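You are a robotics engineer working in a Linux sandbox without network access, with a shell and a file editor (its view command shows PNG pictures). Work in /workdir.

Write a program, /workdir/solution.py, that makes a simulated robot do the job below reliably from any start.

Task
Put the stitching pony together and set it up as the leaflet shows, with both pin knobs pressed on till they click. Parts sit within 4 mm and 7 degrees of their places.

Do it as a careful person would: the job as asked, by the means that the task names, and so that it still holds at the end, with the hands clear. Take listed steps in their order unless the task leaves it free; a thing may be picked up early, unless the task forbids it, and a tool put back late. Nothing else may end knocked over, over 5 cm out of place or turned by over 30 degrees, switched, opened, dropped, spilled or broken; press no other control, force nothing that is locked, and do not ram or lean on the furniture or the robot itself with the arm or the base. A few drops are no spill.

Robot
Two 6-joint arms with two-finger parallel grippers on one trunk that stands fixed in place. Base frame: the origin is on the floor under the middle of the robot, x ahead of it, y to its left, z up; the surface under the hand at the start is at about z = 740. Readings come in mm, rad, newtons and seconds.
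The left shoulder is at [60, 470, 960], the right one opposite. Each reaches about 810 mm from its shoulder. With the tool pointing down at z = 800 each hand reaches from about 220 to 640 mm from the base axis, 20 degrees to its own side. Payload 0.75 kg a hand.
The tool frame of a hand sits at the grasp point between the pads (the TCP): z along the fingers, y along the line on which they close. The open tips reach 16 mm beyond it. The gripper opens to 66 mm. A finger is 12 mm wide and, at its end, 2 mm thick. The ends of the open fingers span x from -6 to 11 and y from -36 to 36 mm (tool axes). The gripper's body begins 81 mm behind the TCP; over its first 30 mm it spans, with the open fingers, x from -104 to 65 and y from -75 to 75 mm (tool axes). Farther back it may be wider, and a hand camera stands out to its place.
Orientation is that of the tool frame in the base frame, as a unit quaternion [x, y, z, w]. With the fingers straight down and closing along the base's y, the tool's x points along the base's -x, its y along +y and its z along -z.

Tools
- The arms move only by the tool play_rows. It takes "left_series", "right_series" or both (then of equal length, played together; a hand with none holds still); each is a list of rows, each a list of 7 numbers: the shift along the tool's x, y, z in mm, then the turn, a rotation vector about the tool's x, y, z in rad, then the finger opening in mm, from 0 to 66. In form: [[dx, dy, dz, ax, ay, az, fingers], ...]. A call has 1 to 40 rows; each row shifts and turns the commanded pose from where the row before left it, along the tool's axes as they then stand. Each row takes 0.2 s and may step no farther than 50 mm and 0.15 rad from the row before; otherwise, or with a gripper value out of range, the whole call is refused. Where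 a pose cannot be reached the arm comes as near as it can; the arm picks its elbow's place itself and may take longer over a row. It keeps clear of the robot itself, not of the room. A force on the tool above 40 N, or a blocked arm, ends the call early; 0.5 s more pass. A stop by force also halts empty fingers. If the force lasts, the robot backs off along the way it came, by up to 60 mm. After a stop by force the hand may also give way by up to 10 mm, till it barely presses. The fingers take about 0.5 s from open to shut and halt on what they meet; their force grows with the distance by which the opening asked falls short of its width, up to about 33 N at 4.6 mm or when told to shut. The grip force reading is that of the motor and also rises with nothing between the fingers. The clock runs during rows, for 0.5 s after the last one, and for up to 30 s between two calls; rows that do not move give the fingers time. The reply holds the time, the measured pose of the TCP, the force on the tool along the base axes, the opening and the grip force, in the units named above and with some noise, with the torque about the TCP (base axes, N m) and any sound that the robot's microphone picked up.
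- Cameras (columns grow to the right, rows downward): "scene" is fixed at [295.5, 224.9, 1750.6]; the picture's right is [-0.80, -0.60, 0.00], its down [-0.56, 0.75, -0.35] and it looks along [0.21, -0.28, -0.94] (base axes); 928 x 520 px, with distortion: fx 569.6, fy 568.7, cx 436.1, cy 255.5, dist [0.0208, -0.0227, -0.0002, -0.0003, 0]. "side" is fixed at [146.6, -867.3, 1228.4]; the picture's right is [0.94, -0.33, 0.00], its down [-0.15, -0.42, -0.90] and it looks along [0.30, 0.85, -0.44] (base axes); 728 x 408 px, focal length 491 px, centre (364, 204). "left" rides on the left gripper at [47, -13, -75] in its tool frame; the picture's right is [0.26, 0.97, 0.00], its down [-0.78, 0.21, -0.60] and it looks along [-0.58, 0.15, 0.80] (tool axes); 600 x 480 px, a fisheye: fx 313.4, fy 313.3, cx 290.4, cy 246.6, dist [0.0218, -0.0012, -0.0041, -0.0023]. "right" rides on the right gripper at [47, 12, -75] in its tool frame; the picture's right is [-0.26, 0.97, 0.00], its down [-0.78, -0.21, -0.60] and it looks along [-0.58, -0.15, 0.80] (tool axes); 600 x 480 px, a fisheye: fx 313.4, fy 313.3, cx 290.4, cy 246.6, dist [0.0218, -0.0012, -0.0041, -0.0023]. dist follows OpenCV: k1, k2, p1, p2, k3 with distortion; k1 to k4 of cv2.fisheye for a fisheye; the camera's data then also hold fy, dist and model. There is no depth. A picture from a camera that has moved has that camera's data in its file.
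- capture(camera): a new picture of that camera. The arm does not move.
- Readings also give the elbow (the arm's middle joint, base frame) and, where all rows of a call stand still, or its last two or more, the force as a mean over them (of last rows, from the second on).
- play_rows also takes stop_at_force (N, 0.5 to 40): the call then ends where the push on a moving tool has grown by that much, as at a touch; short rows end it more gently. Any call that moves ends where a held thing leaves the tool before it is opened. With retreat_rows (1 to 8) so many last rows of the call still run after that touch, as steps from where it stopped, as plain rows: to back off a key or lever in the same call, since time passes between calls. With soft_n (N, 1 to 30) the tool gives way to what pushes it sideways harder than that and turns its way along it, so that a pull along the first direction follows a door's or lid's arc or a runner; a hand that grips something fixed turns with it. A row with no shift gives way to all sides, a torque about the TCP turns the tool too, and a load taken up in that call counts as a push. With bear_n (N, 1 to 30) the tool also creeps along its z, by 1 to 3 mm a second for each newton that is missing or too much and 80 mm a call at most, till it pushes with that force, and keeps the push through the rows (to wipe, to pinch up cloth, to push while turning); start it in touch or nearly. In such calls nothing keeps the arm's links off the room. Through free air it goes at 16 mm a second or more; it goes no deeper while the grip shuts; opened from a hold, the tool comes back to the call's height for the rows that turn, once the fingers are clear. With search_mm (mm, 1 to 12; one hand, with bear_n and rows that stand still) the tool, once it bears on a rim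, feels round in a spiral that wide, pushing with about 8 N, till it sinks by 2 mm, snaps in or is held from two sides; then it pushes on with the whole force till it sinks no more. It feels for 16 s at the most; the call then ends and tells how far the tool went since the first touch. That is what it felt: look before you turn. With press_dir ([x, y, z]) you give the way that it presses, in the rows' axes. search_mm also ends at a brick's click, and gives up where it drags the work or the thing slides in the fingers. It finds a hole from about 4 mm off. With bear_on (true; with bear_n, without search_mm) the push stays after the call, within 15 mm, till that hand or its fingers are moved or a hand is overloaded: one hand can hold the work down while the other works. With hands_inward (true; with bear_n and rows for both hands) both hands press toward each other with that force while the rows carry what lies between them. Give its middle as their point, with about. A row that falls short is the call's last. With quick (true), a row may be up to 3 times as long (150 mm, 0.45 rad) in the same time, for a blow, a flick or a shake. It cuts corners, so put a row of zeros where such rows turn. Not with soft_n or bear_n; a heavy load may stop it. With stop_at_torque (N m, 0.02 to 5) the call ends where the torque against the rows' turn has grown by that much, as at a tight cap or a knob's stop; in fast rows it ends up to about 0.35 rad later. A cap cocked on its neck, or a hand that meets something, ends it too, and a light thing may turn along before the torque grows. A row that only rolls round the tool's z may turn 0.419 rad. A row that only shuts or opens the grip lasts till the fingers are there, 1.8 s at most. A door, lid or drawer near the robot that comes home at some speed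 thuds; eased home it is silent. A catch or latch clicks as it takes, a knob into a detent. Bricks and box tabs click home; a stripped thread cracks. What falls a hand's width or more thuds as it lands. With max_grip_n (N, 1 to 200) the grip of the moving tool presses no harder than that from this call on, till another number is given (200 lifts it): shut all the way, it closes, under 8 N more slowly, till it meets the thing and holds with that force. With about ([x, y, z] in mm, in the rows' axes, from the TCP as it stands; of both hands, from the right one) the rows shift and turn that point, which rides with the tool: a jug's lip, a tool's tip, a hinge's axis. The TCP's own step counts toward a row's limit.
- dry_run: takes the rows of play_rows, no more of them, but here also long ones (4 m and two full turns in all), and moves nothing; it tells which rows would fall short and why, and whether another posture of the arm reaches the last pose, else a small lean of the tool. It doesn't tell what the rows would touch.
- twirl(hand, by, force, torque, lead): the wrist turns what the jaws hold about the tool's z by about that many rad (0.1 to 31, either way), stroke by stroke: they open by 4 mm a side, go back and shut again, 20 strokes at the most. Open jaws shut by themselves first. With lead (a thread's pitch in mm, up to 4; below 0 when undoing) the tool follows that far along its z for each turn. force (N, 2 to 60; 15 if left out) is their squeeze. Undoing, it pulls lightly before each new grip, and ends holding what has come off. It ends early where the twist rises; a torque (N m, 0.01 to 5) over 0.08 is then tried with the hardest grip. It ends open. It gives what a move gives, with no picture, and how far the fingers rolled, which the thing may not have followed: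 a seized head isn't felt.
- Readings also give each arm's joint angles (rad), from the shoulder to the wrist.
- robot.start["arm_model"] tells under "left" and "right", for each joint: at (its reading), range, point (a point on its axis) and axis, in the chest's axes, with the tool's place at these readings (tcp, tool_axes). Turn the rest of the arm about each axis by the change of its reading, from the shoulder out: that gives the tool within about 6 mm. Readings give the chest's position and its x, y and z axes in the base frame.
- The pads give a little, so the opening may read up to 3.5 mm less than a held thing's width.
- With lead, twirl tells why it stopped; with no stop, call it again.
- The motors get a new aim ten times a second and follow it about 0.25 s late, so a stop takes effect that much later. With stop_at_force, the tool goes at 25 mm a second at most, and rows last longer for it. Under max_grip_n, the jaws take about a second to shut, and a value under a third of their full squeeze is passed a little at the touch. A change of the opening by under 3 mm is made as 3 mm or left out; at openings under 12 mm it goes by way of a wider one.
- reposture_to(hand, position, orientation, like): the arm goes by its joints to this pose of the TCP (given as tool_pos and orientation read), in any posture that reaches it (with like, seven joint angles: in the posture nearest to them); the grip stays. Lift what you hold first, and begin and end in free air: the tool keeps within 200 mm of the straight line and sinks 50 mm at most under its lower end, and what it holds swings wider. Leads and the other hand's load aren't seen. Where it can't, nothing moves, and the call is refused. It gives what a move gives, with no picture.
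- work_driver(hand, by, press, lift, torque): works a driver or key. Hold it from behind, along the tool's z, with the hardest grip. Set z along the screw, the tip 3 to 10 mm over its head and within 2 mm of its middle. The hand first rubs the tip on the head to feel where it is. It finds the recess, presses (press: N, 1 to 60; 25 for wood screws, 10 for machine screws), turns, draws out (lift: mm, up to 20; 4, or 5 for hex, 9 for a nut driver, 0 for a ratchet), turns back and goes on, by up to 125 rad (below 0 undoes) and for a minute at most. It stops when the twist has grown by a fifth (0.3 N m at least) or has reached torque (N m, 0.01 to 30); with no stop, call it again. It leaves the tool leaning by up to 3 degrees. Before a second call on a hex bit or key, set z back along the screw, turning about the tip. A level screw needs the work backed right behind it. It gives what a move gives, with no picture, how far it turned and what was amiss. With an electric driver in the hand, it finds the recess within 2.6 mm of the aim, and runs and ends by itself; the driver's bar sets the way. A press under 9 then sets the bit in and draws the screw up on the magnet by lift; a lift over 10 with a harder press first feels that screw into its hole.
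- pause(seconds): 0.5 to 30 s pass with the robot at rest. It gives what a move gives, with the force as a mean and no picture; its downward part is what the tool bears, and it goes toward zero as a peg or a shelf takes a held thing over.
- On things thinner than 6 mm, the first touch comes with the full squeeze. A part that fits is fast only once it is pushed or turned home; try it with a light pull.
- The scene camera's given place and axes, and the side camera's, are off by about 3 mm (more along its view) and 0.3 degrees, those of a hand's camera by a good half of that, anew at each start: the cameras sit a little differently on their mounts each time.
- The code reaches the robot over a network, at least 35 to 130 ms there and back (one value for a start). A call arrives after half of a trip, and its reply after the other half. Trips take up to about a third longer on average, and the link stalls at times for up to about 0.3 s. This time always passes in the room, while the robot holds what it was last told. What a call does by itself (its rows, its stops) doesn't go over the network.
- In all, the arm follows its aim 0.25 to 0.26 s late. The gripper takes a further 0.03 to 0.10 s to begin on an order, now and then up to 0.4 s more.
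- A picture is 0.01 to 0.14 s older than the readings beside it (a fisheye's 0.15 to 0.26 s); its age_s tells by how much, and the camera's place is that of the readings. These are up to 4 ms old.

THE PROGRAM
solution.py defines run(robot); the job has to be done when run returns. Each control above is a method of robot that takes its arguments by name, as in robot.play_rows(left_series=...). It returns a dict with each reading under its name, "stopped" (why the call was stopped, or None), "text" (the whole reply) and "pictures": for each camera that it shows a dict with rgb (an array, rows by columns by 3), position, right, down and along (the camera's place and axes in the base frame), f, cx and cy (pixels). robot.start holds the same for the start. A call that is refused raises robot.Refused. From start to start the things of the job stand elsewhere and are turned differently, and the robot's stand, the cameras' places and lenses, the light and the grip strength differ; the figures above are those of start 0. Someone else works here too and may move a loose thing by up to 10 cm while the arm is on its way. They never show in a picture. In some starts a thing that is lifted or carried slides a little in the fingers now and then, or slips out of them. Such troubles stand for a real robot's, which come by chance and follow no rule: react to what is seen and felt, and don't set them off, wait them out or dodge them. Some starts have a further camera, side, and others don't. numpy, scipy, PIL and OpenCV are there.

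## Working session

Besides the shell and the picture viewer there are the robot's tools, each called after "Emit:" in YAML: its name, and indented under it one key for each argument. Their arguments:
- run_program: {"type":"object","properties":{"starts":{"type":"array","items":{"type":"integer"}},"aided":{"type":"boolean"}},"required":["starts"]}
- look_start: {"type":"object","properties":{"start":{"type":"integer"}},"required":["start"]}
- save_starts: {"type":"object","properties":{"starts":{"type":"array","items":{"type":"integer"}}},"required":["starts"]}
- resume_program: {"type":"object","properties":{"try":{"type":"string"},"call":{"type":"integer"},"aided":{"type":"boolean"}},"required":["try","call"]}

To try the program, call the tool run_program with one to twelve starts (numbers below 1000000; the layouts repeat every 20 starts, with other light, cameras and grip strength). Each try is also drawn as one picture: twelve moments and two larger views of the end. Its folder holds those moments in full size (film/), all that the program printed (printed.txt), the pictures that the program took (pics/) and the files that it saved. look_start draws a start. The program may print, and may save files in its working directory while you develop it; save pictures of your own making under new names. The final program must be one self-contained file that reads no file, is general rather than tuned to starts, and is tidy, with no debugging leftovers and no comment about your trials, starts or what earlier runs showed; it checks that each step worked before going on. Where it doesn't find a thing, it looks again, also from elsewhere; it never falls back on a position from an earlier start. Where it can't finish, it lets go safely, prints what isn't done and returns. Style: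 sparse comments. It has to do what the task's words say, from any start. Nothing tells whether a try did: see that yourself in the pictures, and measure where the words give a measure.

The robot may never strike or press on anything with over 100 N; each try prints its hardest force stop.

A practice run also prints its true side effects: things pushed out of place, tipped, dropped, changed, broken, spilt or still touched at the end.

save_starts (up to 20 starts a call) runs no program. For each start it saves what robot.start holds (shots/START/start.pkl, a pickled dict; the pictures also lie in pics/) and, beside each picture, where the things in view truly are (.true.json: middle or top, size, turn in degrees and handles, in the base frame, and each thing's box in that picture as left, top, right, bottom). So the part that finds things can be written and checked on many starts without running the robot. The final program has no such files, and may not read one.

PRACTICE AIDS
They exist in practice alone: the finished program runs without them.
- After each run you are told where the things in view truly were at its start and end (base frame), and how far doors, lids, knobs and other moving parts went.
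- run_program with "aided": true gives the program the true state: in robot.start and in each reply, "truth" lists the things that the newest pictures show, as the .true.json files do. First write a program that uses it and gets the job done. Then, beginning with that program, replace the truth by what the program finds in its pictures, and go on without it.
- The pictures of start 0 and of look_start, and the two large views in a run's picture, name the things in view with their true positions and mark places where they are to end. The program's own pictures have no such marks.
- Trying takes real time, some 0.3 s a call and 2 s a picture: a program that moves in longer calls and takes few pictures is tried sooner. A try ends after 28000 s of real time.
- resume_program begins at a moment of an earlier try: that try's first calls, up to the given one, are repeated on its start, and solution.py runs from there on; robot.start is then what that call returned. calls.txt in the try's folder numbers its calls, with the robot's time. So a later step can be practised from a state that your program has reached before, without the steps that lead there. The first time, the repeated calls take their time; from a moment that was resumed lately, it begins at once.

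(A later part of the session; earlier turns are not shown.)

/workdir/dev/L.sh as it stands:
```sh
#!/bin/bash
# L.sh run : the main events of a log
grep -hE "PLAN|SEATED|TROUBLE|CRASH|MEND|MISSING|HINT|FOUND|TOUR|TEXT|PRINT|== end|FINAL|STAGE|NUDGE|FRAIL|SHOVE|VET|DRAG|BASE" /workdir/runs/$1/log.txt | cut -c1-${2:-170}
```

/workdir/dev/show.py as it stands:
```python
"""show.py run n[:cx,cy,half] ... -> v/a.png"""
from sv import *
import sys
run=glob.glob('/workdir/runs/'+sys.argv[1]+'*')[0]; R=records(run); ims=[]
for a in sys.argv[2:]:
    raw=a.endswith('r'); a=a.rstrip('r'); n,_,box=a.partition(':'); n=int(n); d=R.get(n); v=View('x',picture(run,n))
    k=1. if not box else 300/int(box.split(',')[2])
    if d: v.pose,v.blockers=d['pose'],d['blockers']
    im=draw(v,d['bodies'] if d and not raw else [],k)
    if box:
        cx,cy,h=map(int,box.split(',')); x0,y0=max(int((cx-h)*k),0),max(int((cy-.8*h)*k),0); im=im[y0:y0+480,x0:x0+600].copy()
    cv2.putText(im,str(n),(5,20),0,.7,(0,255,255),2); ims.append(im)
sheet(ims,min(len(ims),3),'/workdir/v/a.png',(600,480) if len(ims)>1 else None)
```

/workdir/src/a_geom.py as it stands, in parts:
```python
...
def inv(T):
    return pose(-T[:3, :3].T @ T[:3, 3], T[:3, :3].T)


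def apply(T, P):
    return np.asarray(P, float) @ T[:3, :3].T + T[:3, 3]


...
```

View /workdir/runs/023_start0/film.png

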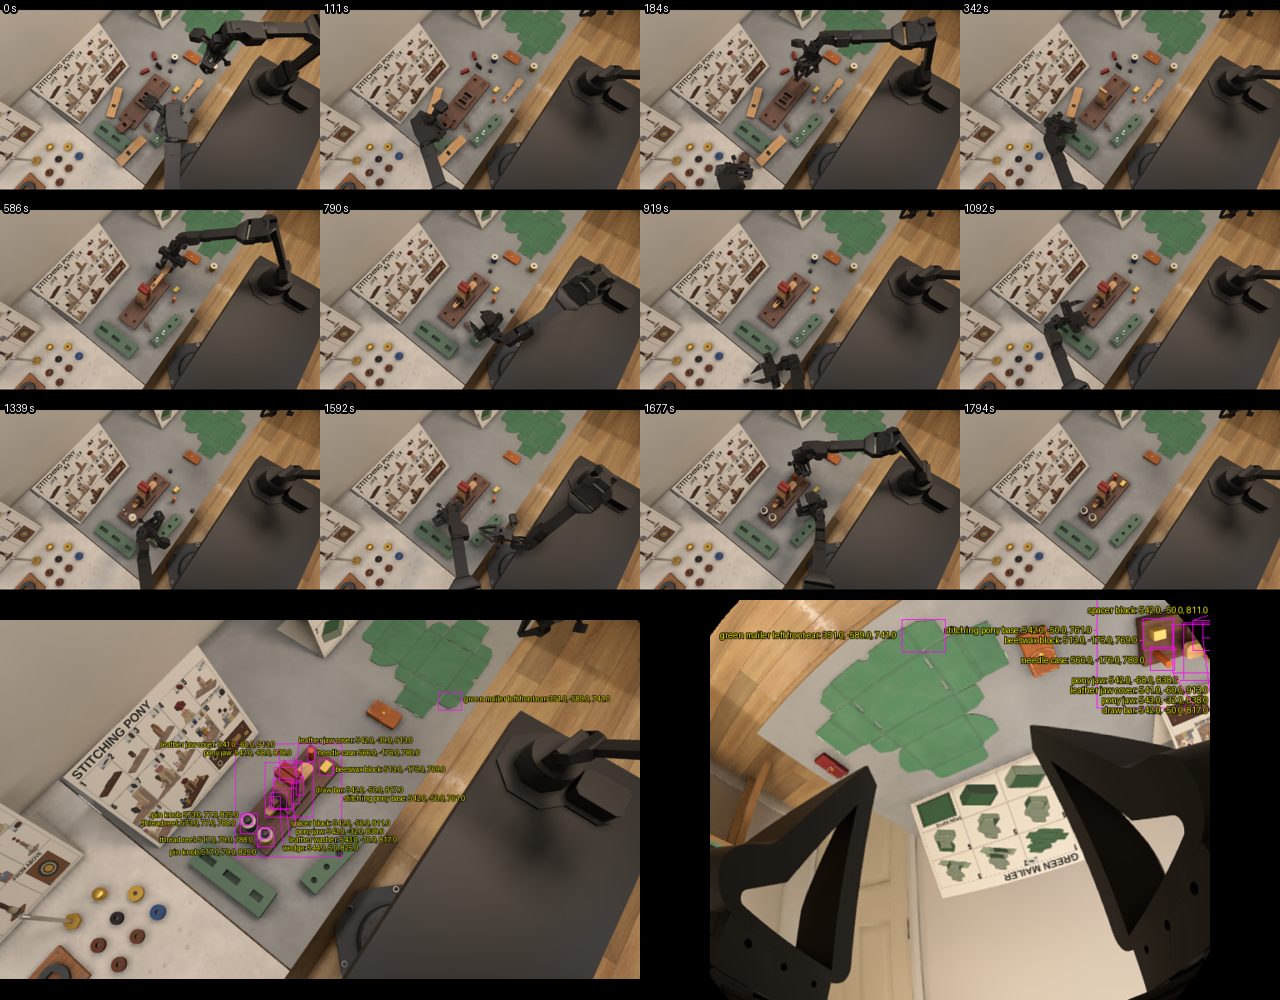

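```bash
cd /workdir; for s in 4 7; do echo "== $s"; dev/L.sh 023_start$s 170 | grep -v "VET" | tail -62 | cut -c1-140; done
```

```text
== 4
651/234 MISSING washer (0.25 nan)
654/235   SHOVE right 11.72 0.23 [0.2 1.0 -0.2]
666/237   SHOVED [1.3 0.6 0.7]
677/243 MEND washer 13.70 0.41 1.94
677/243   SHOVE left 13.70 0.96 [0.0 -1.0 -0.3]
687/245   SHOVED [2.6 0.8 0.7]
695/251 PLAN wedge (left) 4.97 grasp [-8.6 0.0 55.9] [0.5 -0.0 -0.9] 19.60 0
815/289   SEATED wedge True [19.0 0.6 1.6] [1.2 0.4 19.4 0.4 1.7 0.5]
830/298 MEND washer 9.92 2.37 6.23
830/298   SHOVE left 9.92 0.82 [0.0 -0.8 -0.5]
839/300   SHOVED [3.8 1.8 2.1]
845/304 MEND washer 3.76 1.92 2.01
847/306 PLAN washer (left) 9.64 grasp [-2.2 0.0 29.2] [0.3 -0.0 -1.0] 39.60 15
872/312   SEATED washer True [0.8 1.4 1.4] [-0.8 -0.4 -1.2 -0.2 0.4 1.8]
874/314   SHOVE right 0.07 0.14 [0.2 1.0 -0.2]
887/316   SHOVED [-3.7 0.8 1.5]
898/322 MEND wedge 16.96 1.37 3.54
900/324   SHOVE right 0 0.14 [0.2 1.0 -0.2]
909/326   SHOVED [0.8 0.6 1.4]
926/336 MEND wedge 18.18 3.05 2.54
926/336   SHOVE left 18.18 0.21 [0.2 -0.2 -1.0]
937/338   SHOVED [19.8 2.0 2.2]
943/342 MEND wedge 17.88 1.69 3.75
943/342   SHOVE left 17.88 0.21 [0.2 -0.2 -1.0]
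954/344   SHOVED [16.3 3.3 5.7]
960/348 MEND wedge 16.90 3.61 6.92
962/350 PLAN wedge (left) 4.99 grasp [-1.8 0.0 59.2] [0.4 -0.0 -0.9] 19.60 0
985/356   SEATED wedge True [16.1 1.2 8.9] [-4.0 -2.3 16.6 -4.5 7.3 0.4]
991/360 MEND wedge 17.29 0.86 8.13
993/362   SHOVE right 0 0.14 [0.2 1.0 -0.1]
1002/364   SHOVED [-1.7 0.8 1.3]
1013/370 MEND wedge 16.57 2.50 6.41
1013/370   SHOVE left 16.57 0.20 [0.2 -0.2 -1.0]
1024/372   SHOVED [15.2 2.6 6.6]
1032/377 MEND wedge 15.74 4.83 10.57
1034/379 PLAN wedge (left) 5.16 grasp [-11.9 0.0 50.4] [0.9 -0.0 -0.5] 19.60 0
1089/399   SEATED wedge True [9.3 1.9 0.9] [1.7 2.0 8.5 0.2 -2.1 -0.7]
1096/403 MEND wedge 9.53 1.85 1.13
1098/405 PLAN wedge (left) 5.31 grasp [-8.6 0.0 55.9] [0.5 -0.0 -0.9] 19.60 0
1118/411   SEATED wedge True [4.0 0.5 1.3] [2.4 1.2 4.1 -0.1 -1.8 -0.9]
1124/415 MEND wedge 6.54 0.95 1.07
1126/417   SHOVE right 2.24 0.15 [0.2 1.0 -0.2]
1139/419   SHOVED [0.9 0.8 0.4]
1150/425 MEND wedge 8.74 1.97 2.82
1150/425   SHOVE left 8.74 0.15 [0.1 -0.2 -1.0]
1162/427   SHOVED [8.7 1.4 2.9]
1168/431 MEND wedge 7.85 1.75 4.35
1168/431   SHOVE left 7.85 0.15 [0.1 -0.2 -1.0]
1179/433   SHOVED [6.6 1.6 4.8]
1185/437 MEND wedge 5.66 0.78 6.03
1187/439 PLAN wedge (left) 6.68 grasp [-12.2 0.0 48.8] [0.9 -0.0 -0.4] 19.60 0
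1208/445   SEATED wedge True [6.6 1.2 4.4] [-0.2 0.5 6.5 -1.1 3.8 0.6]
1210/447 TROUBLE the wedge does not sit right
1214/449 TROUBLE the wedge does not sit right
1218/451 TROUBLE the wedge does not sit right
1222/453 TROUBLE the wedge does not sit right
1226/455 TROUBLE the wedge does not sit right
1230/457 TROUBLE the wedge does not sit right
1234/459 TROUBLE the wedge does not sit right
1238/461 TROUBLE the wedge does not sit right
1240/461 PRINT Not done: wedge, reel pin, reel pin, blue reel, gold reel, knob, knob, needle case, beeswax
1240/461 == end cpu 181.45 t 1697.70
== 7
381/142 FOUND cover True 0.92 [318.3 -206.5 751.3] [0.0 0.0 1.0]
381/142 PLAN cover (right) 4.74 grasp [4.5 -0.0 28.5] [-0.1 0.0 -1.0] 50.50 0
425/158   SEATED cover True [1.0 1.5 1.7] [0.7 -0.6 0.6 -0.3 -0.6 0.0]
427/160 PLAN cover (right) 5.79 grasp [3.8 -0.0 29.4] [0.3 -0.0 -1.0] 50.50 0
482/180   SEATED cover True [0.0 0.2 1.2] [-0.8 0.3 0.5 0.4 0.7 0.7]
484/182 PLAN draw bar (right) 7.93 grasp [76.0 -0.0 -3.8] [-0.3 0.0 1.0] 33.60 0
545/198   SEATED draw bar True [-0.7 0.3 0.4] [-0.7 -0.1 0.2 0.3 0.1 0.3]
547/200 PLAN washer (left left) 12.01 grasp [3.0 0.0 27.0] [0.0 0.0 -1.0] 39.60 0
581/211 PLAN washer (left) 6.67 grasp [8.4 -0.0 34.6] [-0.7 0.0 -0.7] 39.60 0
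639/227 TROUBLE the left arm does not reach
660/234 MEND draw bar 50.34 0.52 1.45
660/234   SHOVE right 50.34 0.40 [-0.3 0.9 -0.4]
676/236   SHOVED [-2.4 0.4 0.8]
678/238 PLAN washer (left) 9.14 grasp [11.7 0.0 24.5] [-0.6 0.0 -0.8] 39.60 15
726/254   SEATED washer True [13.0 0.4 1.3] [-13.6 1.0 0.0 0.1 0.1 0.4]
728/256   SHOVE right 0 0.10 [-0.2 1.0 -0.2]
738/258   SHOVED [0.7 0.7 0.3]
747/263 MEND washer 14.37 0.67 1.02
747/263   SHOVE left 14.37 1.50 [0.0 -0.9 -0.4]
763/265   SHOVED [-1.3 0.9 1.0]
765/267 PLAN wedge (left) 4.80 grasp [7.7 0.0 56.7] [-0.8 0.0 -0.6] 19.60 0
819/285   SEATED wedge True [0.4 0.7 1.0] [0.7 1.1 0.7 -0.1 0.3 -0.4]
821/287 PLAN reel pin (left) 4.33 grasp [-3.7 6.4 45.9] [0.2 -0.3 -0.9] 9.90 0
868/303   SEATED reel pin True [0.2 0.2 0.1] [-0.1 0.2 0.2 0.1 -0.0 0.1]
870/305 PLAN reel pin (left) 4.33 grasp [-3.7 6.4 45.9] [0.2 -0.3 -0.9] 9.90 0
986/343 TROUBLE the reel pin does not go in
1001/348 PLAN reel pin (left) 4.33 grasp [3.7 -6.4 45.9] [-0.2 0.3 -0.9] 9.90 0
1059/368   SEATED reel pin True [0.9 0.4 0.0] [-0.3 0.2 0.9 -0.0 0.0 0.1]
1061/370 PLAN gold reel (right) 4.06 grasp [-0.0 -3.9 34.6] [0.0 0.4 -0.9] 37 0
1110/386   SEATED gold reel True [-0.7 0.7 0.3] [-0.8 0.7 -0.3 -0.0 -0.1 1.5]
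1112/388 PLAN blue reel (right left) 8.82 grasp [3.0 0.0 27.5] [0.0 0.0 -1.0] 37 0
1144/399 PLAN blue reel (left) 4.15 grasp [2.4 -2.4 44.9] [-0.4 0.4 -0.9] 37 0
1194/415   SEATED blue reel True [-0.7 0.8 0.1] [-1.0 -0.1 -0.1 -0.3 0.0 -0.2]
1196/417 PLAN knob (right) 5.36 grasp [7.4 -0.0 20.9] [-0.4 0.0 -0.9] 20.90 0
1238/431   TEXT None (heard: snap)
1248/435   SEATED knob True [-0.2 0.2 0.2] [-0.3 0.3 0.4 -0.5 -0.3 0.4]
1250/437   FRAIL knob False inf
1250/437   FRAIL knob True inf
1253/438 TROUBLE no way to place the knob
1257/440   FRAIL knob False inf
1257/440   FRAIL knob True inf
1259/441 TROUBLE no way to place the knob
1263/443   FRAIL knob False inf
1263/443   FRAIL knob True inf
1265/444 TROUBLE no way to place the knob
1269/446   FRAIL knob False inf
1269/446   FRAIL knob True inf
1271/447 TROUBLE no way to place the knob
1275/449   FRAIL knob False inf
1275/449   FRAIL knob True inf
1277/450 TROUBLE no way to place the knob
1281/452   FRAIL knob False inf
1281/452   FRAIL knob True inf
1283/453 TROUBLE no way to place the knob
1287/455   FRAIL knob False inf
1287/455   FRAIL knob True inf
1289/456 TROUBLE no way to place the knob
1293/458   FRAIL knob False inf
1293/458   FRAIL knob True inf
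1295/459 TROUBLE no way to place the knob
1297/459 PRINT Not done: knob, needle case, beeswax
1297/459 == end cpu 212.05 t 1723.80
```

```bash
cd /workdir; dev/L.sh 023_start4 150 | grep -v VET | head -32; awk -F/ '$1>=560 && $1<=830' runs/023_start4/log.txt | grep -v "settle\|travel\|look" | cut -c1-140 | head -150
```

```text
34/16   BASE (0.01 0.53 0.97 1.04 1.08 0.76 0.56 0.49 0.01 0.01 0.00 0.00 0.77 0.77 0.13 1.27)
34/16   FRAIL knob False inf
34/16   FRAIL knob True 6.62
69/27 PLAN spacer (left) 4.02 grasp [3.7 -0.0 50.1] [-0.3 0.0 -1.0] 43.80 0
111/43   SEATED spacer True [0.8 0.9 0.5] [0.7 -0.8 0.8 -0.4 -0.0 -0.4]
113/45 PLAN jaw (left) 4.38 grasp [10.9 0.0 128.6] [-0.4 0.0 -0.9] 43.80 0
182/69   SEATED jaw True [-0.4 0.7 1.0] [-1.2 0.2 -0.3 0.1 0.4 0.9]
184/71 PLAN jaw (left left) 13.21 grasp [17.8 0.0 133.0] [-1.0 0.0 -0.3] 43.80 0
232/87   SEATED jaw True [0.3 0.6 0.4] [307.6 -530.1 740.2 -0.2 0.1 -0.0]
234/89 PLAN jaw (left) 4.53 grasp [3.3 0.0 129.1] [0.3 0.0 -1.0] 43.80 0
283/105   SEATED jaw True [-0.1 1.0 0.5] [-0.2 1.6 -0.1 0.4 0.2 0.1]
285/107 PLAN cover (right left) 10.22 grasp [0.0 11.0 24.0] [0.0 -0.0 -1.0] 18.00 0
316/118 PLAN cover (left) 5.17 grasp [-5.7 0.0 24.7] [0.6 -0.0 -0.8] 50.50 0
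361/134   SEATED cover True [-0.2 0.2 0.9] [-0.0 0.1 0.0 -0.2 -1.0 0.2]
363/136 PLAN cover (right left) 10.98 grasp [0.0 15.8 30.2] [0.0 -0.4 -0.9] 18.00 0
373/142 HINT cover True 0.85 [670.2 -122.3 760.9]
380/145 FOUND cover True 0.91 [674.0 -124.0 751.3] [-0.0 -0.0 1.0]
380/145 PLAN cover (right right) 14.53 grasp [0.0 20.4 28.6] [0.0 -0.7 -0.7] 18.00 0
418/156 PLAN cover (right) 9.20 grasp [12.9 -0.0 25.6] [-0.9 0.0 -0.5] 50.50 0
471/175   SEATED cover True [0.9 0.9 1.1] [-0.7 -0.1 0.3 0.2 1.1 0.0]
473/177 PLAN draw bar (right) 13.23 grasp [77.4 -0.0 -2.9] [-0.4 0.0 0.9] 33.60 20
528/193   SEATED draw bar True [17.9 1.0 1.0] [17.8 -0.8 0.5 0.5 0.2 0.8]
535/197 MEND draw bar 17.96 1.02 0.98
535/197   SHOVE right 17.96 0.30 [0.2 0.9 -0.4]
548/199   SHOVED [-0.0 0.9 0.9]
550/201 PLAN washer (right left) 11.66 grasp [3.0 0.0 27.0] [0.0 0.0 -1.0] 39.60 0
584/212 PLAN washer (left) 6.46 grasp [-3.8 0.0 29.0] [0.4 -0.0 -0.9] 39.60 0
649/232   SEATED washer True [12.0 0.7 1.1] [-0.1 0.5 -0.2 0.0 -0.3 0.2]
651/234 MISSING washer (0.25 nan)
654/235   SHOVE right 11.72 0.23 [0.2 1.0 -0.2]
666/237   SHOVED [1.3 0.6 0.7]
677/243 MEND washer 13.70 0.41 1.94
564/205   gripped 38.90 39.60
566/206   draw -0.68
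567/206   draw -0.37
569/207   lifted 38.90 [1.8 0.5 -0.3 0.5 -0.0 0.4]
569/207 == advance cpu 106.84 t 788.10
569/207   deliver washer relay [384.6 -52.4 740.0] [0.0 0.0 1.0]
575/209   feed 1 [1.0 0.1 1.0] [0.7 1.1 3.2]
576/209   feed -2.50 [0.7 0.0 1.8] [-0.1 -0.1 5.9]
577/209   feed -5 [1.5 1.1 4.2] [1.0 0.6 9.1]
577/209   down [0.4 1.8 -0.8 0.1 0.0 -0.1]
582/210 == advance cpu 107.44 t 804.40
584/212 PLAN washer (left) 6.46 grasp [-3.8 0.0 29.0] [0.4 -0.0 -0.9] 39.60 0
598/216   gripped 38.90 39.60
600/217   draw 3.81
601/217   draw 3.30
603/218   lifted 38.90 [1.5 0.1 -1.0 0.2 -0.2 0.3]
603/218 == advance cpu 109.70 t 830.30
603/218   deliver washer seat [514.1 120.1 801.3] [-0.0 0.0 1.0]
614/224   doubt [0.4 0.3 0.3 0.5 0.5 0.5]
618/224   feed 54.00 [-1.1 -0.6 -0.8] [-6.2 2.7 1.4]
619/224   feed 50.50 [-0.6 0.0 -1.4] [-6.2 3.8 0.7]
620/224   feed 47.00 [0.8 1.1 -1.5] [-6.7 3.6 1.3]
621/224   feed 40.00 [1.3 1.2 -1.2] [-7.2 4.6 0.9]
622/224   feed 32.00 [-0.2 0.5 -0.5] [-6.5 4.6 1.6]
623/224   feed 24.00 [0.4 0.3 -0.5] [-6.9 5.0 1.3]
624/224   feed 16.00 [-0.1 -0.0 -0.6] [-7.9 3.9 1.5]
625/224   feed 8.00 [0.7 0.1 -0.7] [-6.7 4.8 1.0]
626/224   feed -2.50 [0.9 1.7 -0.6] [-5.8 5.6 2.0]
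629/226   gauge 11.41 0.29 0.84
630/226   feed 7.41 [0.8 3.5 -0.3] [-9.2 8.5 4.4]
631/226   feed 2.41 [2.6 6.7 -0.3] [-14.1 10.5 5.3]
632/226   feed -2.59 [4.3 10.0 -0.2] [-9.8 9.7 6.9]
635/228   gauge 11.41 0.39 1.31
636/228   feed 7.41 [0.4 4.2 -0.2] [-11.7 8.1 5.0]
637/228   feed 2.41 [2.4 7.5 -0.2] [-10.1 10.2 5.1]
638/228   feed -2.59 [4.7 10.5 -0.2] [-11.8 11.4 5.3]
639/228   feed -7.59 [7.0 12.7 -0.1] [-10.7 11.8 4.3]
640/228   feed -2.50 [6.0 7.7 0.7] [11.3 -4.1 -3.2]
643/230   gauge 11.70 0.45 1.35
649/232   SEATED washer True [12.0 0.7 1.1] [-0.1 0.5 -0.2 0.0 -0.3 0.2]
649/232 == advance cpu 114.00 t 881.60
651/234 MISSING washer (0.25 nan)
654/235   SHOVE right 11.72 0.23 [0.2 1.0 -0.2]
659/236   feed 11.72 [0.2 -1.0 -0.0] [-5.5 -3.5 3.4]
660/236   feed 4.72 [1.1 -0.9 0.3] [-5.1 -2.8 2.8]
661/236   feed -2.00 [2.0 -1.8 0.6] [-5.1 -5.1 3.2]
662/236   feed -5.00 [4.1 -4.7 -0.8] [-7.2 -5.2 3.9]
663/236   feed -9.00 [7.3 -8.4 -1.7] [-6.1 -6.8 3.2]
666/237   SHOVED [1.3 0.6 0.7]
669/238 == advance cpu 115.75 t 922.70
677/243 MEND washer 13.70 0.41 1.94
677/243   SHOVE left 13.70 0.96 [0.0 -1.0 -0.3]
681/244   feed 13.70 [0.1 1.0 -0.2] [-6.0 1.9 3.5]
682/244   feed 6.70 [0.3 0.2 -0.2] [-5.7 2.4 3.6]
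683/244   feed -2.00 [2.4 3.7 0.1] [-5.2 3.7 3.3]
684/244   feed -5.00 [3.9 6.4 -0.9] [-5.0 3.9 2.4]
687/245   SHOVED [2.6 0.8 0.7]
687/245 == advance cpu 118.56 t 955.30
693/249 == advance cpu 119.76 t 965.60
695/251 PLAN wedge (left) 4.97 grasp [-8.6 0.0 55.9] [0.5 -0.0 -0.9] 19.60 0
707/255   gripped 18.90 19.60
709/256   draw 2.64
710/256   draw 2.34
712/257   lifted 18.90 [0.3 0.1 1.1 0.2 0.2 -0.3]
712/257 == advance cpu 121.11 t 982.90
712/257   deliver wedge seat [525.5 124.8 793.9] [0.0 -0.0 1.0]
723/263   doubt [1.3 0.8 0.5 0.9 1.3 0.6]
728/263   feed 29.00 [1.2 0.2 0.6] [3.3 -0.6 6.5]
729/263   feed 25.50 [1.6 0.1 4.0] [-0.6 -0.1 7.4]
730/263   feed 22.00 [2.2 -0.2 7.4] [-2.8 1.5 9.1]
733/265   gauge 30.82 0.98 2.34
737/267   doubt [1.3 0.8 0.5 0.9 1.4 0.7]
741/267   feed 29.00 [0.7 0.3 1.0] [1.4 0.1 4.4]
742/267   feed 25.50 [2.4 -0.1 4.1] [2.1 0.4 8.6]
743/267   feed 22.00 [2.8 -0.1 7.2] [0.7 0.3 11.2]
746/269   gauge 30.92 0.89 3.76
750/271   doubt [1.3 0.8 0.5 0.9 1.4 0.8]
753/271   feed 29.00 [1.5 0.3 1.7] [0.5 1.0 2.9]
754/271   feed 25.50 [2.1 0.1 4.4] [1.4 1.1 6.2]
755/271   feed 22.00 [2.6 -0.6 7.6] [-2.0 2.8 9.4]
758/273   gauge 30.86 0.74 2.26
762/275   doubt [1.3 0.8 0.5 0.9 1.4 0.8]
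764/275   feed 29.00 [0.6 -1.0 1.6] [-7.4 4.7 1.8]
765/275   feed 25.50 [1.6 -0.9 3.8] [1.4 1.2 8.9]
766/275   feed 22.00 [2.0 -1.1 7.1] [-0.2 1.3 10.5]
769/277   gauge 30.83 1.93 2.76
773/279   doubt [1.3 0.8 0.5 0.9 1.4 0.8]
780/279   feed 29.00 [1.1 0.3 1.1] [-3.4 2.9 3.1]
781/279   feed 25.50 [3.1 -0.6 4.4] [-1.4 1.8 5.3]
782/279   feed 22.00 [3.4 -0.8 7.5] [-0.2 2.2 8.1]
785/281   gauge 30.88 3.25 2.39
789/283   doubt [1.3 0.8 0.5 0.9 1.4 0.7]
793/283   feed 29.00 [-0.2 -1.8 1.3] [0.1 -0.7 3.1]
794/283   feed 25.50 [-0.0 -1.1 1.2] [1.0 -0.6 3.4]
795/283   feed 22.00 [0.1 1.3 0.1] [-1.0 1.8 2.5]
796/283   feed 15.00 [0.7 -0.4 4.4] [0.1 0.7 5.8]
797/283   feed 7.00 [1.9 -1.8 10.9] [-2.8 3.0 12.1]
800/285   gauge 19.45 2.09 3.66
801/285   feed 15.45 [0.3 -2.1 3.3] [1.0 0.6 8.7]
802/285   feed 10.45 [0.3 -1.8 8.3] [-2.1 2.3 11.1]
803/285   feed 5.45 [1.1 -2.9 12.6] [-4.4 4.0 15.2]
806/287   gauge 18.47 1.73 3.87
807/287   draw -5.77
808/287   draw -10.01
815/289   SEATED wedge True [19.0 0.6 1.6] [1.2 0.4 19.4 0.4 1.7 0.5]
815/289 == advance cpu 126.92 t 1075.00
822/293 == advance cpu 128.52 t 1092.00
830/298 MEND washer 9.92 2.37 6.23
830/298   SHOVE left 9.92 0.82 [0.0 -0.8 -0.5]
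```

```bash
cd /workdir; awk -F/ '$1>=654 && $1<=745' runs/023_start4/log.txt | grep "look\|SHOVE" | cut -c1-150; cd dev; python3 show.py 023_start4 245 246 247 263 264 265
```

```text
654/235     look left base (True 0 0.91 236 0.47) [0.0 0.0 0.0 -0.0 0.0 0.0]
654/235     look left washer (True 0 0.85 82 0.72) [-0.2 0.1 0.0 -0.0 0.2 -0.0]
654/235   SHOVE right 11.72 0.23 [0.2 1.0 -0.2]
657/236     look right base (True 0 0.88 227 0.51) [0.0 -0.0 0.0 0.0 -0.0 -0.0]
657/236     look right draw bar (False 0 0.49 29 2.77) [0.0 0.0 0.0 0.0 0.0 0.0]
666/237     look right base (True 0 0.88 222 0.42) [-0.0 0.0 -0.0 0.0 0.0 -0.0]
666/237     look right draw bar (True 0 0.79 29 1.08) [1.4 -0.5 0.5 -1.2 -0.3 -0.1]
666/237   SHOVED [1.3 0.6 0.7]
669/238     look left base (True 0 0.79 257 0.61) [0.0 0.0 -0.0 0.0 0.0 0.0]
669/238     look left washer (True 0 0.59 76 3.43) [-13.0 0.5 1.0 -0.4 1.9 0.4]
673/241     look left base (True 0 0.83 250 0.50) [0.0 0.0 -0.0 -0.0 -0.0 -0.0]
673/241     look left washer (False 0 0.53 91 0.58) [0.0 0.0 0.0 0.0 0.0 0.0]
675/242     look left base (True 0 0.77 169 1.25) [0.0 -0.0 -0.0 -0.0 -0.0 -0.0]
675/242     look left washer (True 0 0.66 42 1.82) [1.0 -0.2 -0.8 0.2 -1.1 -0.0]
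677/243     look left base (True 0 0.85 247 0.45) [-0.0 0.0 -0.0 -0.0 -0.0 0.0]
677/243     look left washer (True 0 0.59 89 0.92) [-0.4 -0.0 0.1 -0.0 0.4 0.1]
677/243   SHOVE left 13.70 0.96 [0.0 -1.0 -0.3]
679/244     look left base (True 0 0.93 186 0.65) [-0.0 0.0 -0.0 0.0 -0.0 -0.0]
679/244     look left washer (True 0 0.72 118 2.05) [0.7 -0.1 -0.2 -0.2 -0.8 -0.2]
687/245     look left base (True 0 0.86 178 0.39) [-0.0 0.0 0.0 0.0 0.0 -0.0]
687/245     look left washer (True 0 0.80 59 1.13) [-1.4 0.5 -0.1 0.1 -1.0 -0.8]
687/245   SHOVED [2.6 0.8 0.7]
691/248     look left base (True 0 0.89 179 0.66) [-0.0 0.0 0.0 -0.0 0.0 -0.0]
691/248     look left washer (True 0 0.59 90 1.20) [1.1 0.1 0.2 -0.0 -0.3 0.2]
693/249     look left base (True 0 0.76 166 2.08) [0.0 -0.0 -0.0 0.0 -0.0 -0.0]
693/249     look left washer (True 0 0.78 27 0.59) [-0.3 0.0 -0.0 0.1 0.3 -0.2]
697/252     look left base (True 0 0.92 211 1.96) [0.0 -0.0 -0.0 -0.0 -0.0 -0.0]
697/252     look left wedge (True 0 0.82 78 0.41) [0.1 -0.6 -0.0 -0.0 -0.0 0.8]
699/253     look left base (True 0 0.95 77 0.87) [-0.0 0.0 -0.0 0.0 -0.0 0.0]
699/253     look left wedge (True 0 0.88 77 0.57) [0.0 0.2 0.1 0.0 0.0 -0.1]
702/254     look left wedge (True 0 0.88 76 0.69) [0.1 0.0 0.0 -0.0 -0.0 0.1]
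706/255     look left wedge (True 0 0.90 63 0.35) [-0.0 0.0 0.0 -0.0 -0.0 -0.1]
708/256     look left wedge (True 0 0.97 28 0.52) [0.2 0.0 0.3 -0.0 -0.2 -0.3]
712/257     look left wedge (True 0 0.97 28 0.29) [0.1 0.1 0.2 0.0 -0.1 -0.1]
714/258     look left base (True 0 0.87 111 0.64) [0.0 -0.0 0.0 -0.0 -0.0 0.0]
714/258     look left wedge (True 1 0.76 33 0.98) [-3.2 -0.1 2.5 -0.1 4.4 -0.2]
716/259     look left base (True 0 0.86 108 0.39) [0.0 0.0 -0.0 -0.0 -0.0 0.0]
716/259     look left wedge (True 1 0.71 32 0.92) [1.3 -0.1 -2.2 -0.1 -2.6 0.4]
718/260     look right base (True 0 0.81 137 0.68) [-0.0 0.0 -0.0 0.0 -0.0 -0.0]
718/260     look right draw bar (True 0 0.83 69 1.54) [-1.5 -0.0 0.1 0.5 0.0 0.2]
718/260     look right washer (True 0 0.78 23 0.90) [0.3 0.1 -0.0 0.0 0.0 0.1]
718/260     look right wedge (True 0 0.82 42 1.72) [1.9 -0.3 -0.2 -0.5 -1.7 0.3]
719/261     look left base (True 0 0.86 110 0.42) [-0.0 0.0 0.0 -0.0 0.0 -0.0]
719/261     look left draw bar (True 0 0.91 27 0.87) [0.0 0.2 -0.0 -0.0 -0.0 -0.2]
719/261     look left washer (True 0 0.85 29 1.26) [0.3 -0.0 -0.0 -0.0 0.2 -0.2]
719/261     look left wedge (True 0 0.85 21 0.38) [0.0 0.0 -0.0 0.1 -0.2 0.0]
722/262     look right base (True 0 0.78 135 0.38) [-0.0 0.0 -0.0 0.0 -0.0 -0.0]
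722/262     look right draw bar (True 0 0.88 64 0.73) [-0.1 0.0 0.0 0.2 0.0 0.0]
722/262     look right washer (True 0 0.88 22 0.17) [0.0 0.0 0.0 -0.0 -0.0 -0.0]
722/262     look right wedge (True 0 0.87 48 0.48) [0.5 -0.2 0.1 -0.3 -0.5 0.1]
723/263     look left base (True 0 0.86 105 0.29) [-0.0 0.0 0.0 -0.0 0.0 0.0]
723/263     look left draw bar (True 0 0.99 23 0.42) [0.1 0.0 -0.0 -0.0 -0.0 -0.0]
723/263     look left washer (True 0 0.83 24 0.56) [0.1 -0.0 0.0 -0.0 0.0 0.0]
723/263     look left wedge (True 0 0.63 23 0.54) [0.0 -0.0 -0.1 0.0 -0.1 -0.2]
732/264     look right base (True 0 0.77 136 0.57) [-0.0 0.0 -0.0 -0.0 -0.0 -0.0]
732/264     look right draw bar (True 1 0.90 67 2.50) [2.0 0.5 1.2 0.4 -2.4 0.7]
732/264     look right washer (True 0 0.86 22 1.03) [-0.5 0.1 -0.2 0.4 -0.4 -0.0]
732/264     look right wedge (True 0 0.78 34 0.70) [0.4 -0.4 0.1 -0.5 -0.3 0.2]
733/265     look left base (True 0 0.88 107 0.26) [-0.0 0.0 -0.0 -0.0 -0.0 0.0]
733/265     look left draw bar (True 0 0.99 25 1.34) [-1.4 0.3 -0.1 -0.1 -0.4 -1.3]
733/265     look left washer (True 0 0.86 33 3.18) [-1.2 0.3 -0.1 -0.2 -0.7 0.7]
733/265     look left wedge (True 0 0.72 25 0.61) [-0.0 -0.0 -0.2 -0.1 -0.0 -0.1]
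736/266     look right base (True 0 0.77 134 0.37) [-0.0 0.0 -0.0 0.0 -0.0 -0.0]
736/266     look right draw bar (True 1 0.84 70 3.03) [0.7 -0.2 -1.1 0.2 3.2 1.5]
736/266     look right washer (True 1 0.92 22 0.60) [1.1 0.1 0.1 0.0 0.7 0.1]
736/266     look right wedge (True 0 0.81 53 0.60) [0.3 -0.4 0.1 -0.4 -0.3 0.2]
737/267     look left base (True 0 0.86 106 0.41) [0.0 0.0 0.0 -0.0 0.0 -0.0]
737/267     look left draw bar (True 0 0.98 35 1.46) [-0.4 0.5 -0.2 -0.1 -0.0 -0.2]
737/267     look left washer (True 0 0.90 32 1.16) [-0.1 -0.3 0.2 0.2 -0.4 0.5]
737/267     look left wedge (True 0 0.70 24 0.57) [0.1 -0.0 -0.1 0.1 0.0 -0.2]
745/268     look right base (True 0 0.77 137 0.46) [-0.0 0.0 -0.0 0.0 -0.0 -0.0]
745/268     look right draw bar (True 1 0.91 67 2.40) [0.7 0.3 1.1 0.1 -2.7 0.1]
745/268     look right washer (True 0 0.86 22 0.96) [-0.2 0.2 -0.2 0.5 -0.4 -0.1]
745/268     look right wedge (True 0 0.74 30 0.79) [-0.8 -0.3 0.1 -0.4 0.8 0.2]
```

View /workdir/v/a.png

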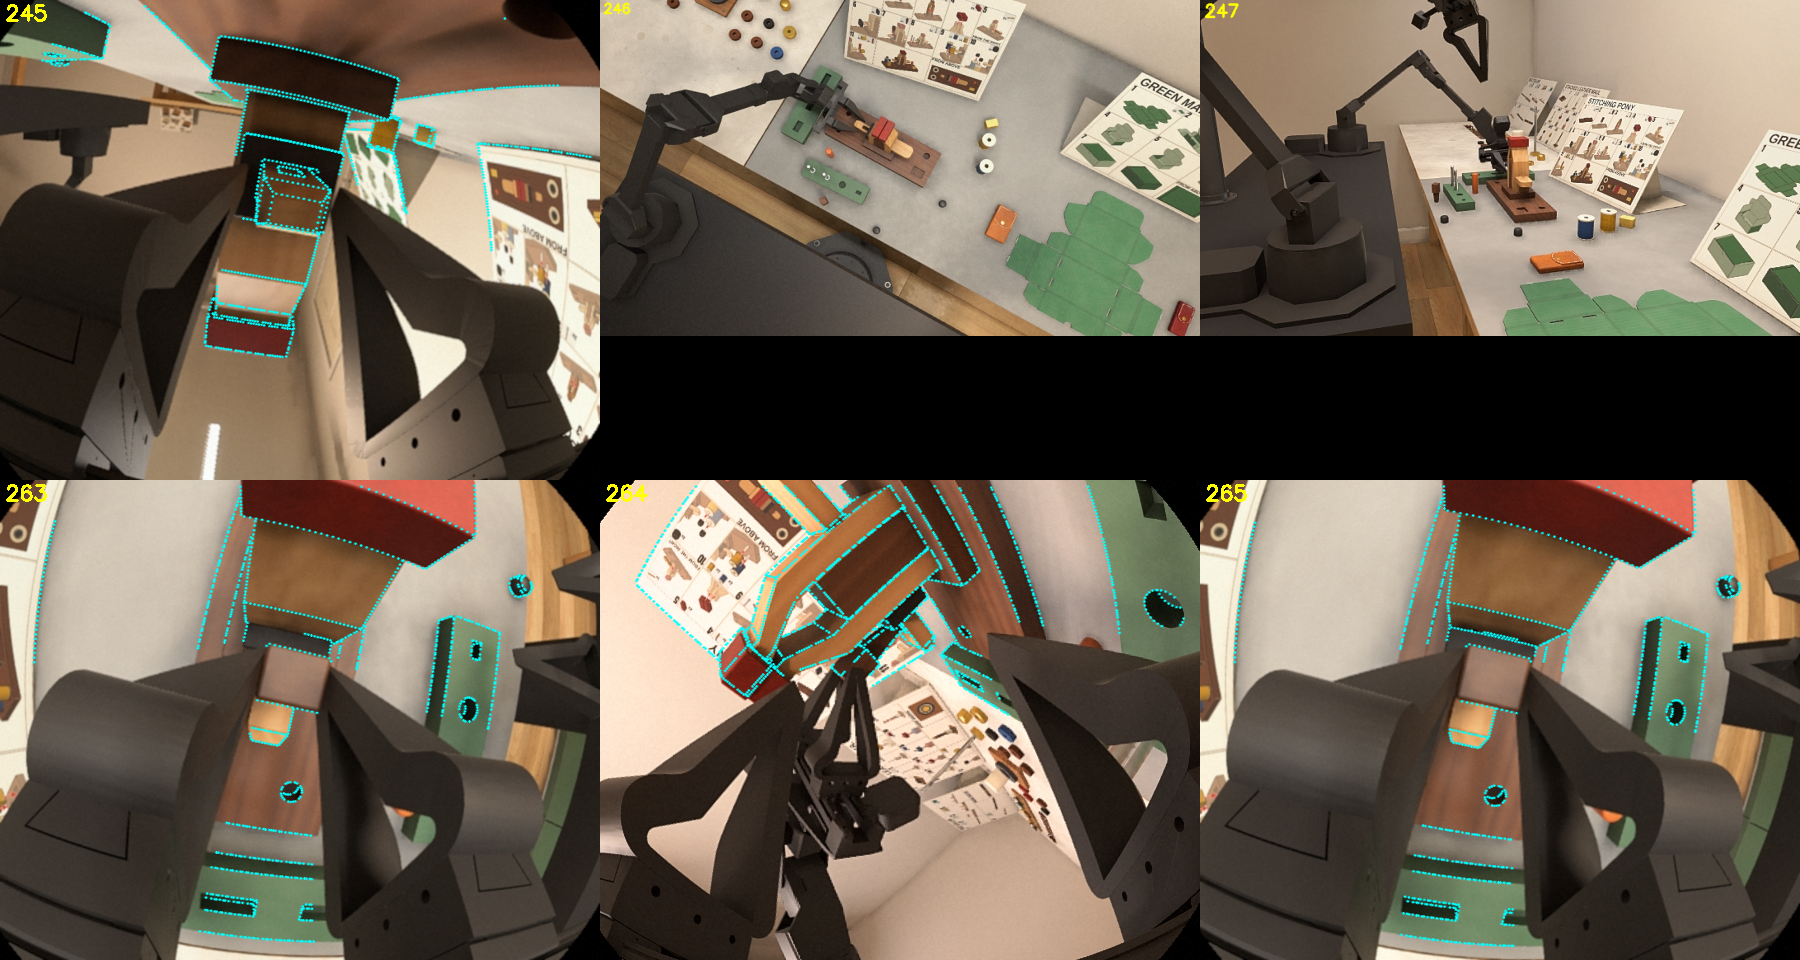

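```bash
cd /workdir; awk -F/ '$1>=600 && $1<=660' runs/023_start7/log.txt | grep -v "settle\|travel\|look" | cut -c1-120 | head -40; echo; awk -F/ '$1>=885 && $1<=1060' runs/023_start7/log.txt | grep -v "travel\|look" | cut -c1-110 | awk '/settle/{l=$0;next}{if(l)print l; l="";print}' | head -90; sed -n '690,697p' runs/023_start4/calls.txt | cut -c1-200; head -3 runs/023_start4/calls.txt | cut -c1-200
```

```text
608/223   doubt [0.5 0.3 0.3 0.4 0.6 0.5]
615/223   feed 54.00 [-1.3 0.7 -2.3] [-6.1 4.5 0.9]
616/223   feed 50.50 [-0.7 0.8 -2.2] [-6.4 5.3 1.8]
617/223   feed 47.00 [-1.0 0.5 -1.4] [-5.8 4.6 0.7]
618/223   feed 40.00 [-0.5 1.6 -1.2] [-6.2 6.1 1.7]
619/223   feed 32.00 [0.5 1.8 -1.2] [-5.6 5.8 2.0]
620/223   feed 24.00 [-0.1 1.4 -1.1] [-6.2 6.6 2.2]
621/223   feed 16.00 [0.6 1.3 -0.7] [-7.4 6.7 1.4]
622/223   feed 8.00 [1.0 1.6 -0.7] [-7.0 6.6 3.0]
623/223   feed -2.50 [1.3 1.5 -0.3] [-9.5 8.5 2.8]
626/225   gauge 48.70 0.22 0.56
627/225   feed 44.70 [0.6 2.8 0.0] [-11.7 12.8 5.1]
628/225   feed 39.70 [3.2 5.0 -0.0] [-12.1 13.0 5.2]
629/225   feed 34.70 [5.4 6.3 -0.2] [-10.9 13.1 4.6]
630/225   feed 29.70 [7.1 8.4 -0.3] [-10.6 14.4 6.5]
631/225   feed 24.70 [9.4 9.5 -0.7] [-10.7 15.0 5.1]
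634/227   gauge 48.37 2.19 1.67
635/227   feed 44.37 [2.0 3.8 -2.0] [-11.5 12.6 3.7]
636/227   feed 39.37 [4.3 5.8 -1.9] [-11.6 14.4 3.7]
637/227   feed 34.37 [6.3 7.5 -1.8] [-11.1 14.6 3.7]
638/227   draw 0.23
639/227   draw 0.27
639/227 TROUBLE the left arm does not reach
640/227 == advance cpu 101.02 t 875.10
640/227   deliver washer relay [386.1 43.4 740.0] [0.0 0.0 1.0]
646/229   feed 1 [-2.1 0.8 -1.0] [-3.1 3.2 3.8]
647/229   feed -2.50 [-1.0 -0.7 2.5] [-4.0 3.7 7.1]
648/229   feed -5 [-0.2 -1.7 4.9] [-4.6 3.7 9.3]
648/229   down [-1.7 -0.1 -0.1 0.2 0.5 0.1]
653/230 == advance cpu 101.56 t 889.50
660/234 MEND draw bar 50.34 0.52 1.45
660/234   SHOVE right 50.34 0.40 [-0.3 0.9 -0.4]

886/310   draw -0.35
887/310   draw -1.48
889/311   lifted 8.80 [-0.2 0.1 -0.7 0.4 0.1 0.2]
889/311 == advance cpu 124.38 t 1200.10
889/311   deliver reel pin seat [528.7 12.7 747.9] [-0.0 0.0 1.0]
900/317   doubt [0.5 0.5 0.5 0.4 0.5 1.2]
906/317   settle 6 [0.7 0.2 1.1] 0.28 [1.3 -3.0 3.1 -2.1 -3.0 6.2]
907/317   feed 15.00 [2.1 -0.6 3.0] [-2.4 1.7 1.9]
908/317   feed 11.50 [2.9 -1.3 5.4] [-1.4 1.4 6.9]
911/319   gauge 17.15 2.77 0.69
915/321   doubt [0.5 0.5 0.4 0.4 0.4 1.3]
920/321   settle 5 [-0.5 -0.1 1.4] 0.28 [1.4 -3.3 2.0 -6.4 1.9 4.7]
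921/321   feed 15.00 [1.3 -0.7 2.4] [-2.4 3.2 1.4]
922/321   feed 11.50 [1.5 -1.3 5.0] [-0.8 1.0 6.5]
923/321   feed 8.00 [2.3 -2.7 8.7] [-4.6 3.9 11.6]
926/323   gauge 17.37 2.95 1.08
930/325   doubt [0.6 0.5 0.5 0.4 0.5 1.4]
934/325   settle 4 [0.0 -0.6 1.1] 0.26 [-0.3 -3.5 4.5 -1.6 -5.0 -0.9]
935/325   feed 15.00 [0.5 -0.0 2.0] [-7.0 5.7 3.0]
936/325   feed 11.50 [2.2 -1.6 5.7] [-3.1 3.4 4.4]
939/327   gauge 17.46 3.26 0.33
943/329   doubt [0.6 0.6 0.5 0.5 0.5 1.5]
949/329   settle 6 [-1.0 0.0 -1.2] 0.30 [0.3 1.9 -0.3 -4.2 2.6 2.0]
950/329   feed 15.00 [0.6 -1.7 1.9] [1.9 -2.3 6.2]
951/329   feed 11.50 [1.4 -1.9 5.3] [-4.6 3.3 4.0]
954/331   gauge 16.83 0.98 1.99
958/333   doubt [0.6 0.6 0.4 0.5 0.5 1.6]
959/333   settle 1 [0.2 0.1 -0.8] 0.34 [0.1 -2.7 10.0 -2.3 -12.5 5.1]
960/333   feed 15.00 [1.7 -1.7 2.5] [-7.9 7.5 3.6]
961/333   feed 11.50 [2.4 -2.4 5.8] [-0.7 1.7 9.8]
964/335   gauge 17.40 4.68 0.11
968/337   doubt [0.6 0.5 0.4 0.4 0.5 1.7]
969/337   settle 1 [0.3 -0.3 -1.1] 0.14 [-0.4 1.7 1.3 -0.0 -5.4 -0.1]
970/337   feed 15.00 [1.4 -1.3 2.1] [2.4 -1.6 9.4]
971/337   feed 11.50 [1.5 -1.9 5.8] [-7.0 6.5 6.4]
974/339   gauge 17.52 3.75 0.03
978/341   doubt [0.6 0.6 0.4 0.5 0.5 1.8]
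979/341   settle 1 [-0.2 -0.2 -0.0] 0.06 [-0.2 -0.4 1.2 -1.5 -1.2 1.3]
980/341   feed 15.00 [1.1 -0.6 2.0] [-4.6 4.1 3.6]
981/341   feed 11.50 [2.6 -1.7 5.8] [0.6 -0.6 6.6]
984/343   gauge 17.44 4.42 0.91
985/343   draw -0.87
986/343   draw 3.29
986/343 TROUBLE the reel pin does not go in
987/343 == advance cpu 131.96 t 1288.00
987/343   deliver reel pin relay [393.0 62.9 740.0] [0.0 0.0 1.0]
993/345   feed 1 [-0.6 1.7 -0.0] [0.3 0.1 3.6]
994/345   feed -2.50 [0.9 -0.1 3.5] [-7.0 7.3 4.9]
994/345   down [-0.0 -0.9 1.0 -0.0 0.1 -0.1]
999/346 == advance cpu 132.64 t 1304.60
1001/348 PLAN reel pin (left) 4.33 grasp [3.7 -6.4 45.9] [-0.2 0.3 -0.9] 9.90 0
1011/351   settle 1 [0.8 0.1 0.2] 0.16 [2.1 2.6 -4.9 -2.0 3.7 2.1]
1014/352   gripped 8.80 9.90
1016/353   draw 0.24
1017/353   draw -0.52
1019/354   lifted 8.80 [-0.8 0.0 -0.3 0.3 0.3 0.1]
1019/354 == advance cpu 133.83 t 1327.80
1019/354   deliver reel pin seat [528.6 12.6 747.9] [-0.0 0.0 1.0]
1030/360   doubt [0.5 0.5 0.5 0.4 0.4 1.2]
1034/360   settle 4 [-0.4 0.2 0.2] 0.21 [0.9 -2.3 4.1 -3.8 -1.3 6.0]
1035/360   feed 15.00 [0.9 0.6 1.8] [-3.4 3.2 2.8]
1036/360   feed 11.50 [1.4 -0.4 5.1] [-5.6 4.9 4.7]
1039/362   gauge 15.72 1.20 1.38
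1043/364   doubt [0.6 0.6 0.4 0.5 0.5 1.3]
1045/364   settle 2 [0.4 -0.5 -0.8] 0.07 [-0.1 4.2 -5.3 -0.3 0.9 1.1]
1046/364   feed 15.00 [-0.2 0.2 -0.5] [-3.5 3.5 1.4]
1047/364   feed 11.50 [0.2 0.3 0.0] [-0.8 -0.5 1.5]
1048/364   feed 8.00 [-0.4 0.5 -1.0] [-4.5 3.7 1.5]
1049/364   feed 1.00 [-0.5 0.4 0.0] [-6.3 5.4 1.7]
1050/364   feed -2.50 [0.1 -0.0 3.1] [-7.9 7.7 5.4]
1053/366   gauge 0.71 0.15 0.23
1059/368   SEATED reel pin True [0.9 0.4 0.0] [-0.3 0.2 0.9 -0.0 0.0 0.1]
1059/368 == advance cpu 137.58 t 1368.70
690 959.4 s play_rows
691 959.5 s capture
692 965.6 s play_rows
693 965.6 s capture
694 965.8 s capture
695 965.9 s capture
696 969.6 s play_rows
697 969.7 s capture
1 1.3 s reposture_to
2 4.9 s play_rows
3 5.7 s reposture_to
```

```bash
cd /workdir; cat > solution.py <<'E'
import numpy as np
from scipy.spatial.transform import Rotation
def run(robot):
    r=robot.start; f=open('log.txt','w')
    def say(r,tag): f.write(f"{tag} t={r['t']} pos={r['left_tool_pos']} F={r['left_contact_force']} w={r['left_gripper_width']} stopped={r.get('stopped')} "+'|'.join(l for l in (r.get('text') or '').split('\n') if not l.startswith(('t:','left_','right_','chest')))+'\n'); f.flush()
    say(r,'start')
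    d=Rotation.from_quat(r['left_orientation']).inv().apply([0,0,-1])
    r=robot.play_rows(left_series=[[0,0,0,0,0,0,0]]*4,bear_n=4,search_mm=4,press_dir=d.tolist()); say(r,'search')
    r=robot.pause(seconds=1); say(r,'pause')
    robot.capture(camera='right')
E
```

```text
(no output)
```

Emit:
resume_program:
  try: "023_start7"
  call: 907

```text
start 7: the program ran to its end; ended at 1239 s after 3 calls; force stops 0; side effects: pony pin1 is still touched; picture: runs/024_start7/film.png
truly, at the start (base frame, mm): stitching pony base middle [485.0, -95.0, 761.0], turned -90.0 degrees; spacer block middle [631.0, 185.0, 781.0], turned -38.0 degrees; pony jaw middle [624.0, -44.0, 771.0], turned 176.0 degrees; leather jaw cover middle [347.0, -297.0, 751.0], turned 48.0 degrees; pony jaw middle [517.0, 223.0, 754.0], turned 124.0 degrees; leather jaw cover middle [317.0, -419.0, 751.0], turned -40.0 degrees; draw bar middle [267.0, -258.0, 747.0], turned 99.0 degrees; leather washer middle [365.0, 54.0, 757.0], turned 117.0 degrees; wedge middle [357.0, -97.0, 768.0], turned -85.0 degrees; reel pin middle [294.0, 66.0, 785.0], turned -92.0 degrees; thread reel middle [612.0, -443.0, 764.0], turned -175.0 degrees; reel pin middle [292.0, 20.0, 785.0], turned -92.0 degrees; thread reel middle [477.0, -385.0, 764.0], turned 174.0 degrees; needle case middle [294.0, 164.0, 771.0], turned -128.0 degrees; beeswax block middle [354.0, -167.0, 752.0], turned 102.0 degrees; pin knob middle [608.0, -88.0, 749.0], turned -133.0 degrees
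truly, at the end (base frame, mm): stitching pony base middle [496.0, -115.0, 761.0], turned -90.0 degrees; spacer block middle [496.0, -115.0, 811.0], turned -90.0 degrees; pony jaw middle [496.0, -134.0, 838.0], turned -90.0 degrees; leather jaw cover middle [496.0, -126.0, 913.0], turned -90.0 degrees; pony jaw middle [497.0, -97.0, 838.0], turned 90.0 degrees; leather jaw cover middle [497.0, -105.0, 913.0], turned -90.0 degrees; draw bar middle [497.0, -116.0, 817.0], turned -91.0 degrees; leather washer middle [497.0, -77.0, 817.0], turned -90.0 degrees; wedge middle [497.0, -62.0, 822.0], turned -90.0 degrees; reel pin middle [468.0, 13.0, 788.0], turned -47.0 degrees; thread reel middle [612.0, -443.0, 764.0], turned -175.0 degrees; reel pin middle [523.0, 14.0, 788.0], turned -1.0 degrees; thread reel middle [477.0, -385.0, 764.0], turned 174.0 degrees; needle case middle [294.0, 164.0, 771.0], turned -128.0 degrees; beeswax block middle [354.0, -167.0, 752.0], turned 102.0 degrees; pin knob middle [608.0, -88.0, 749.0], turned -133.0 degrees
```

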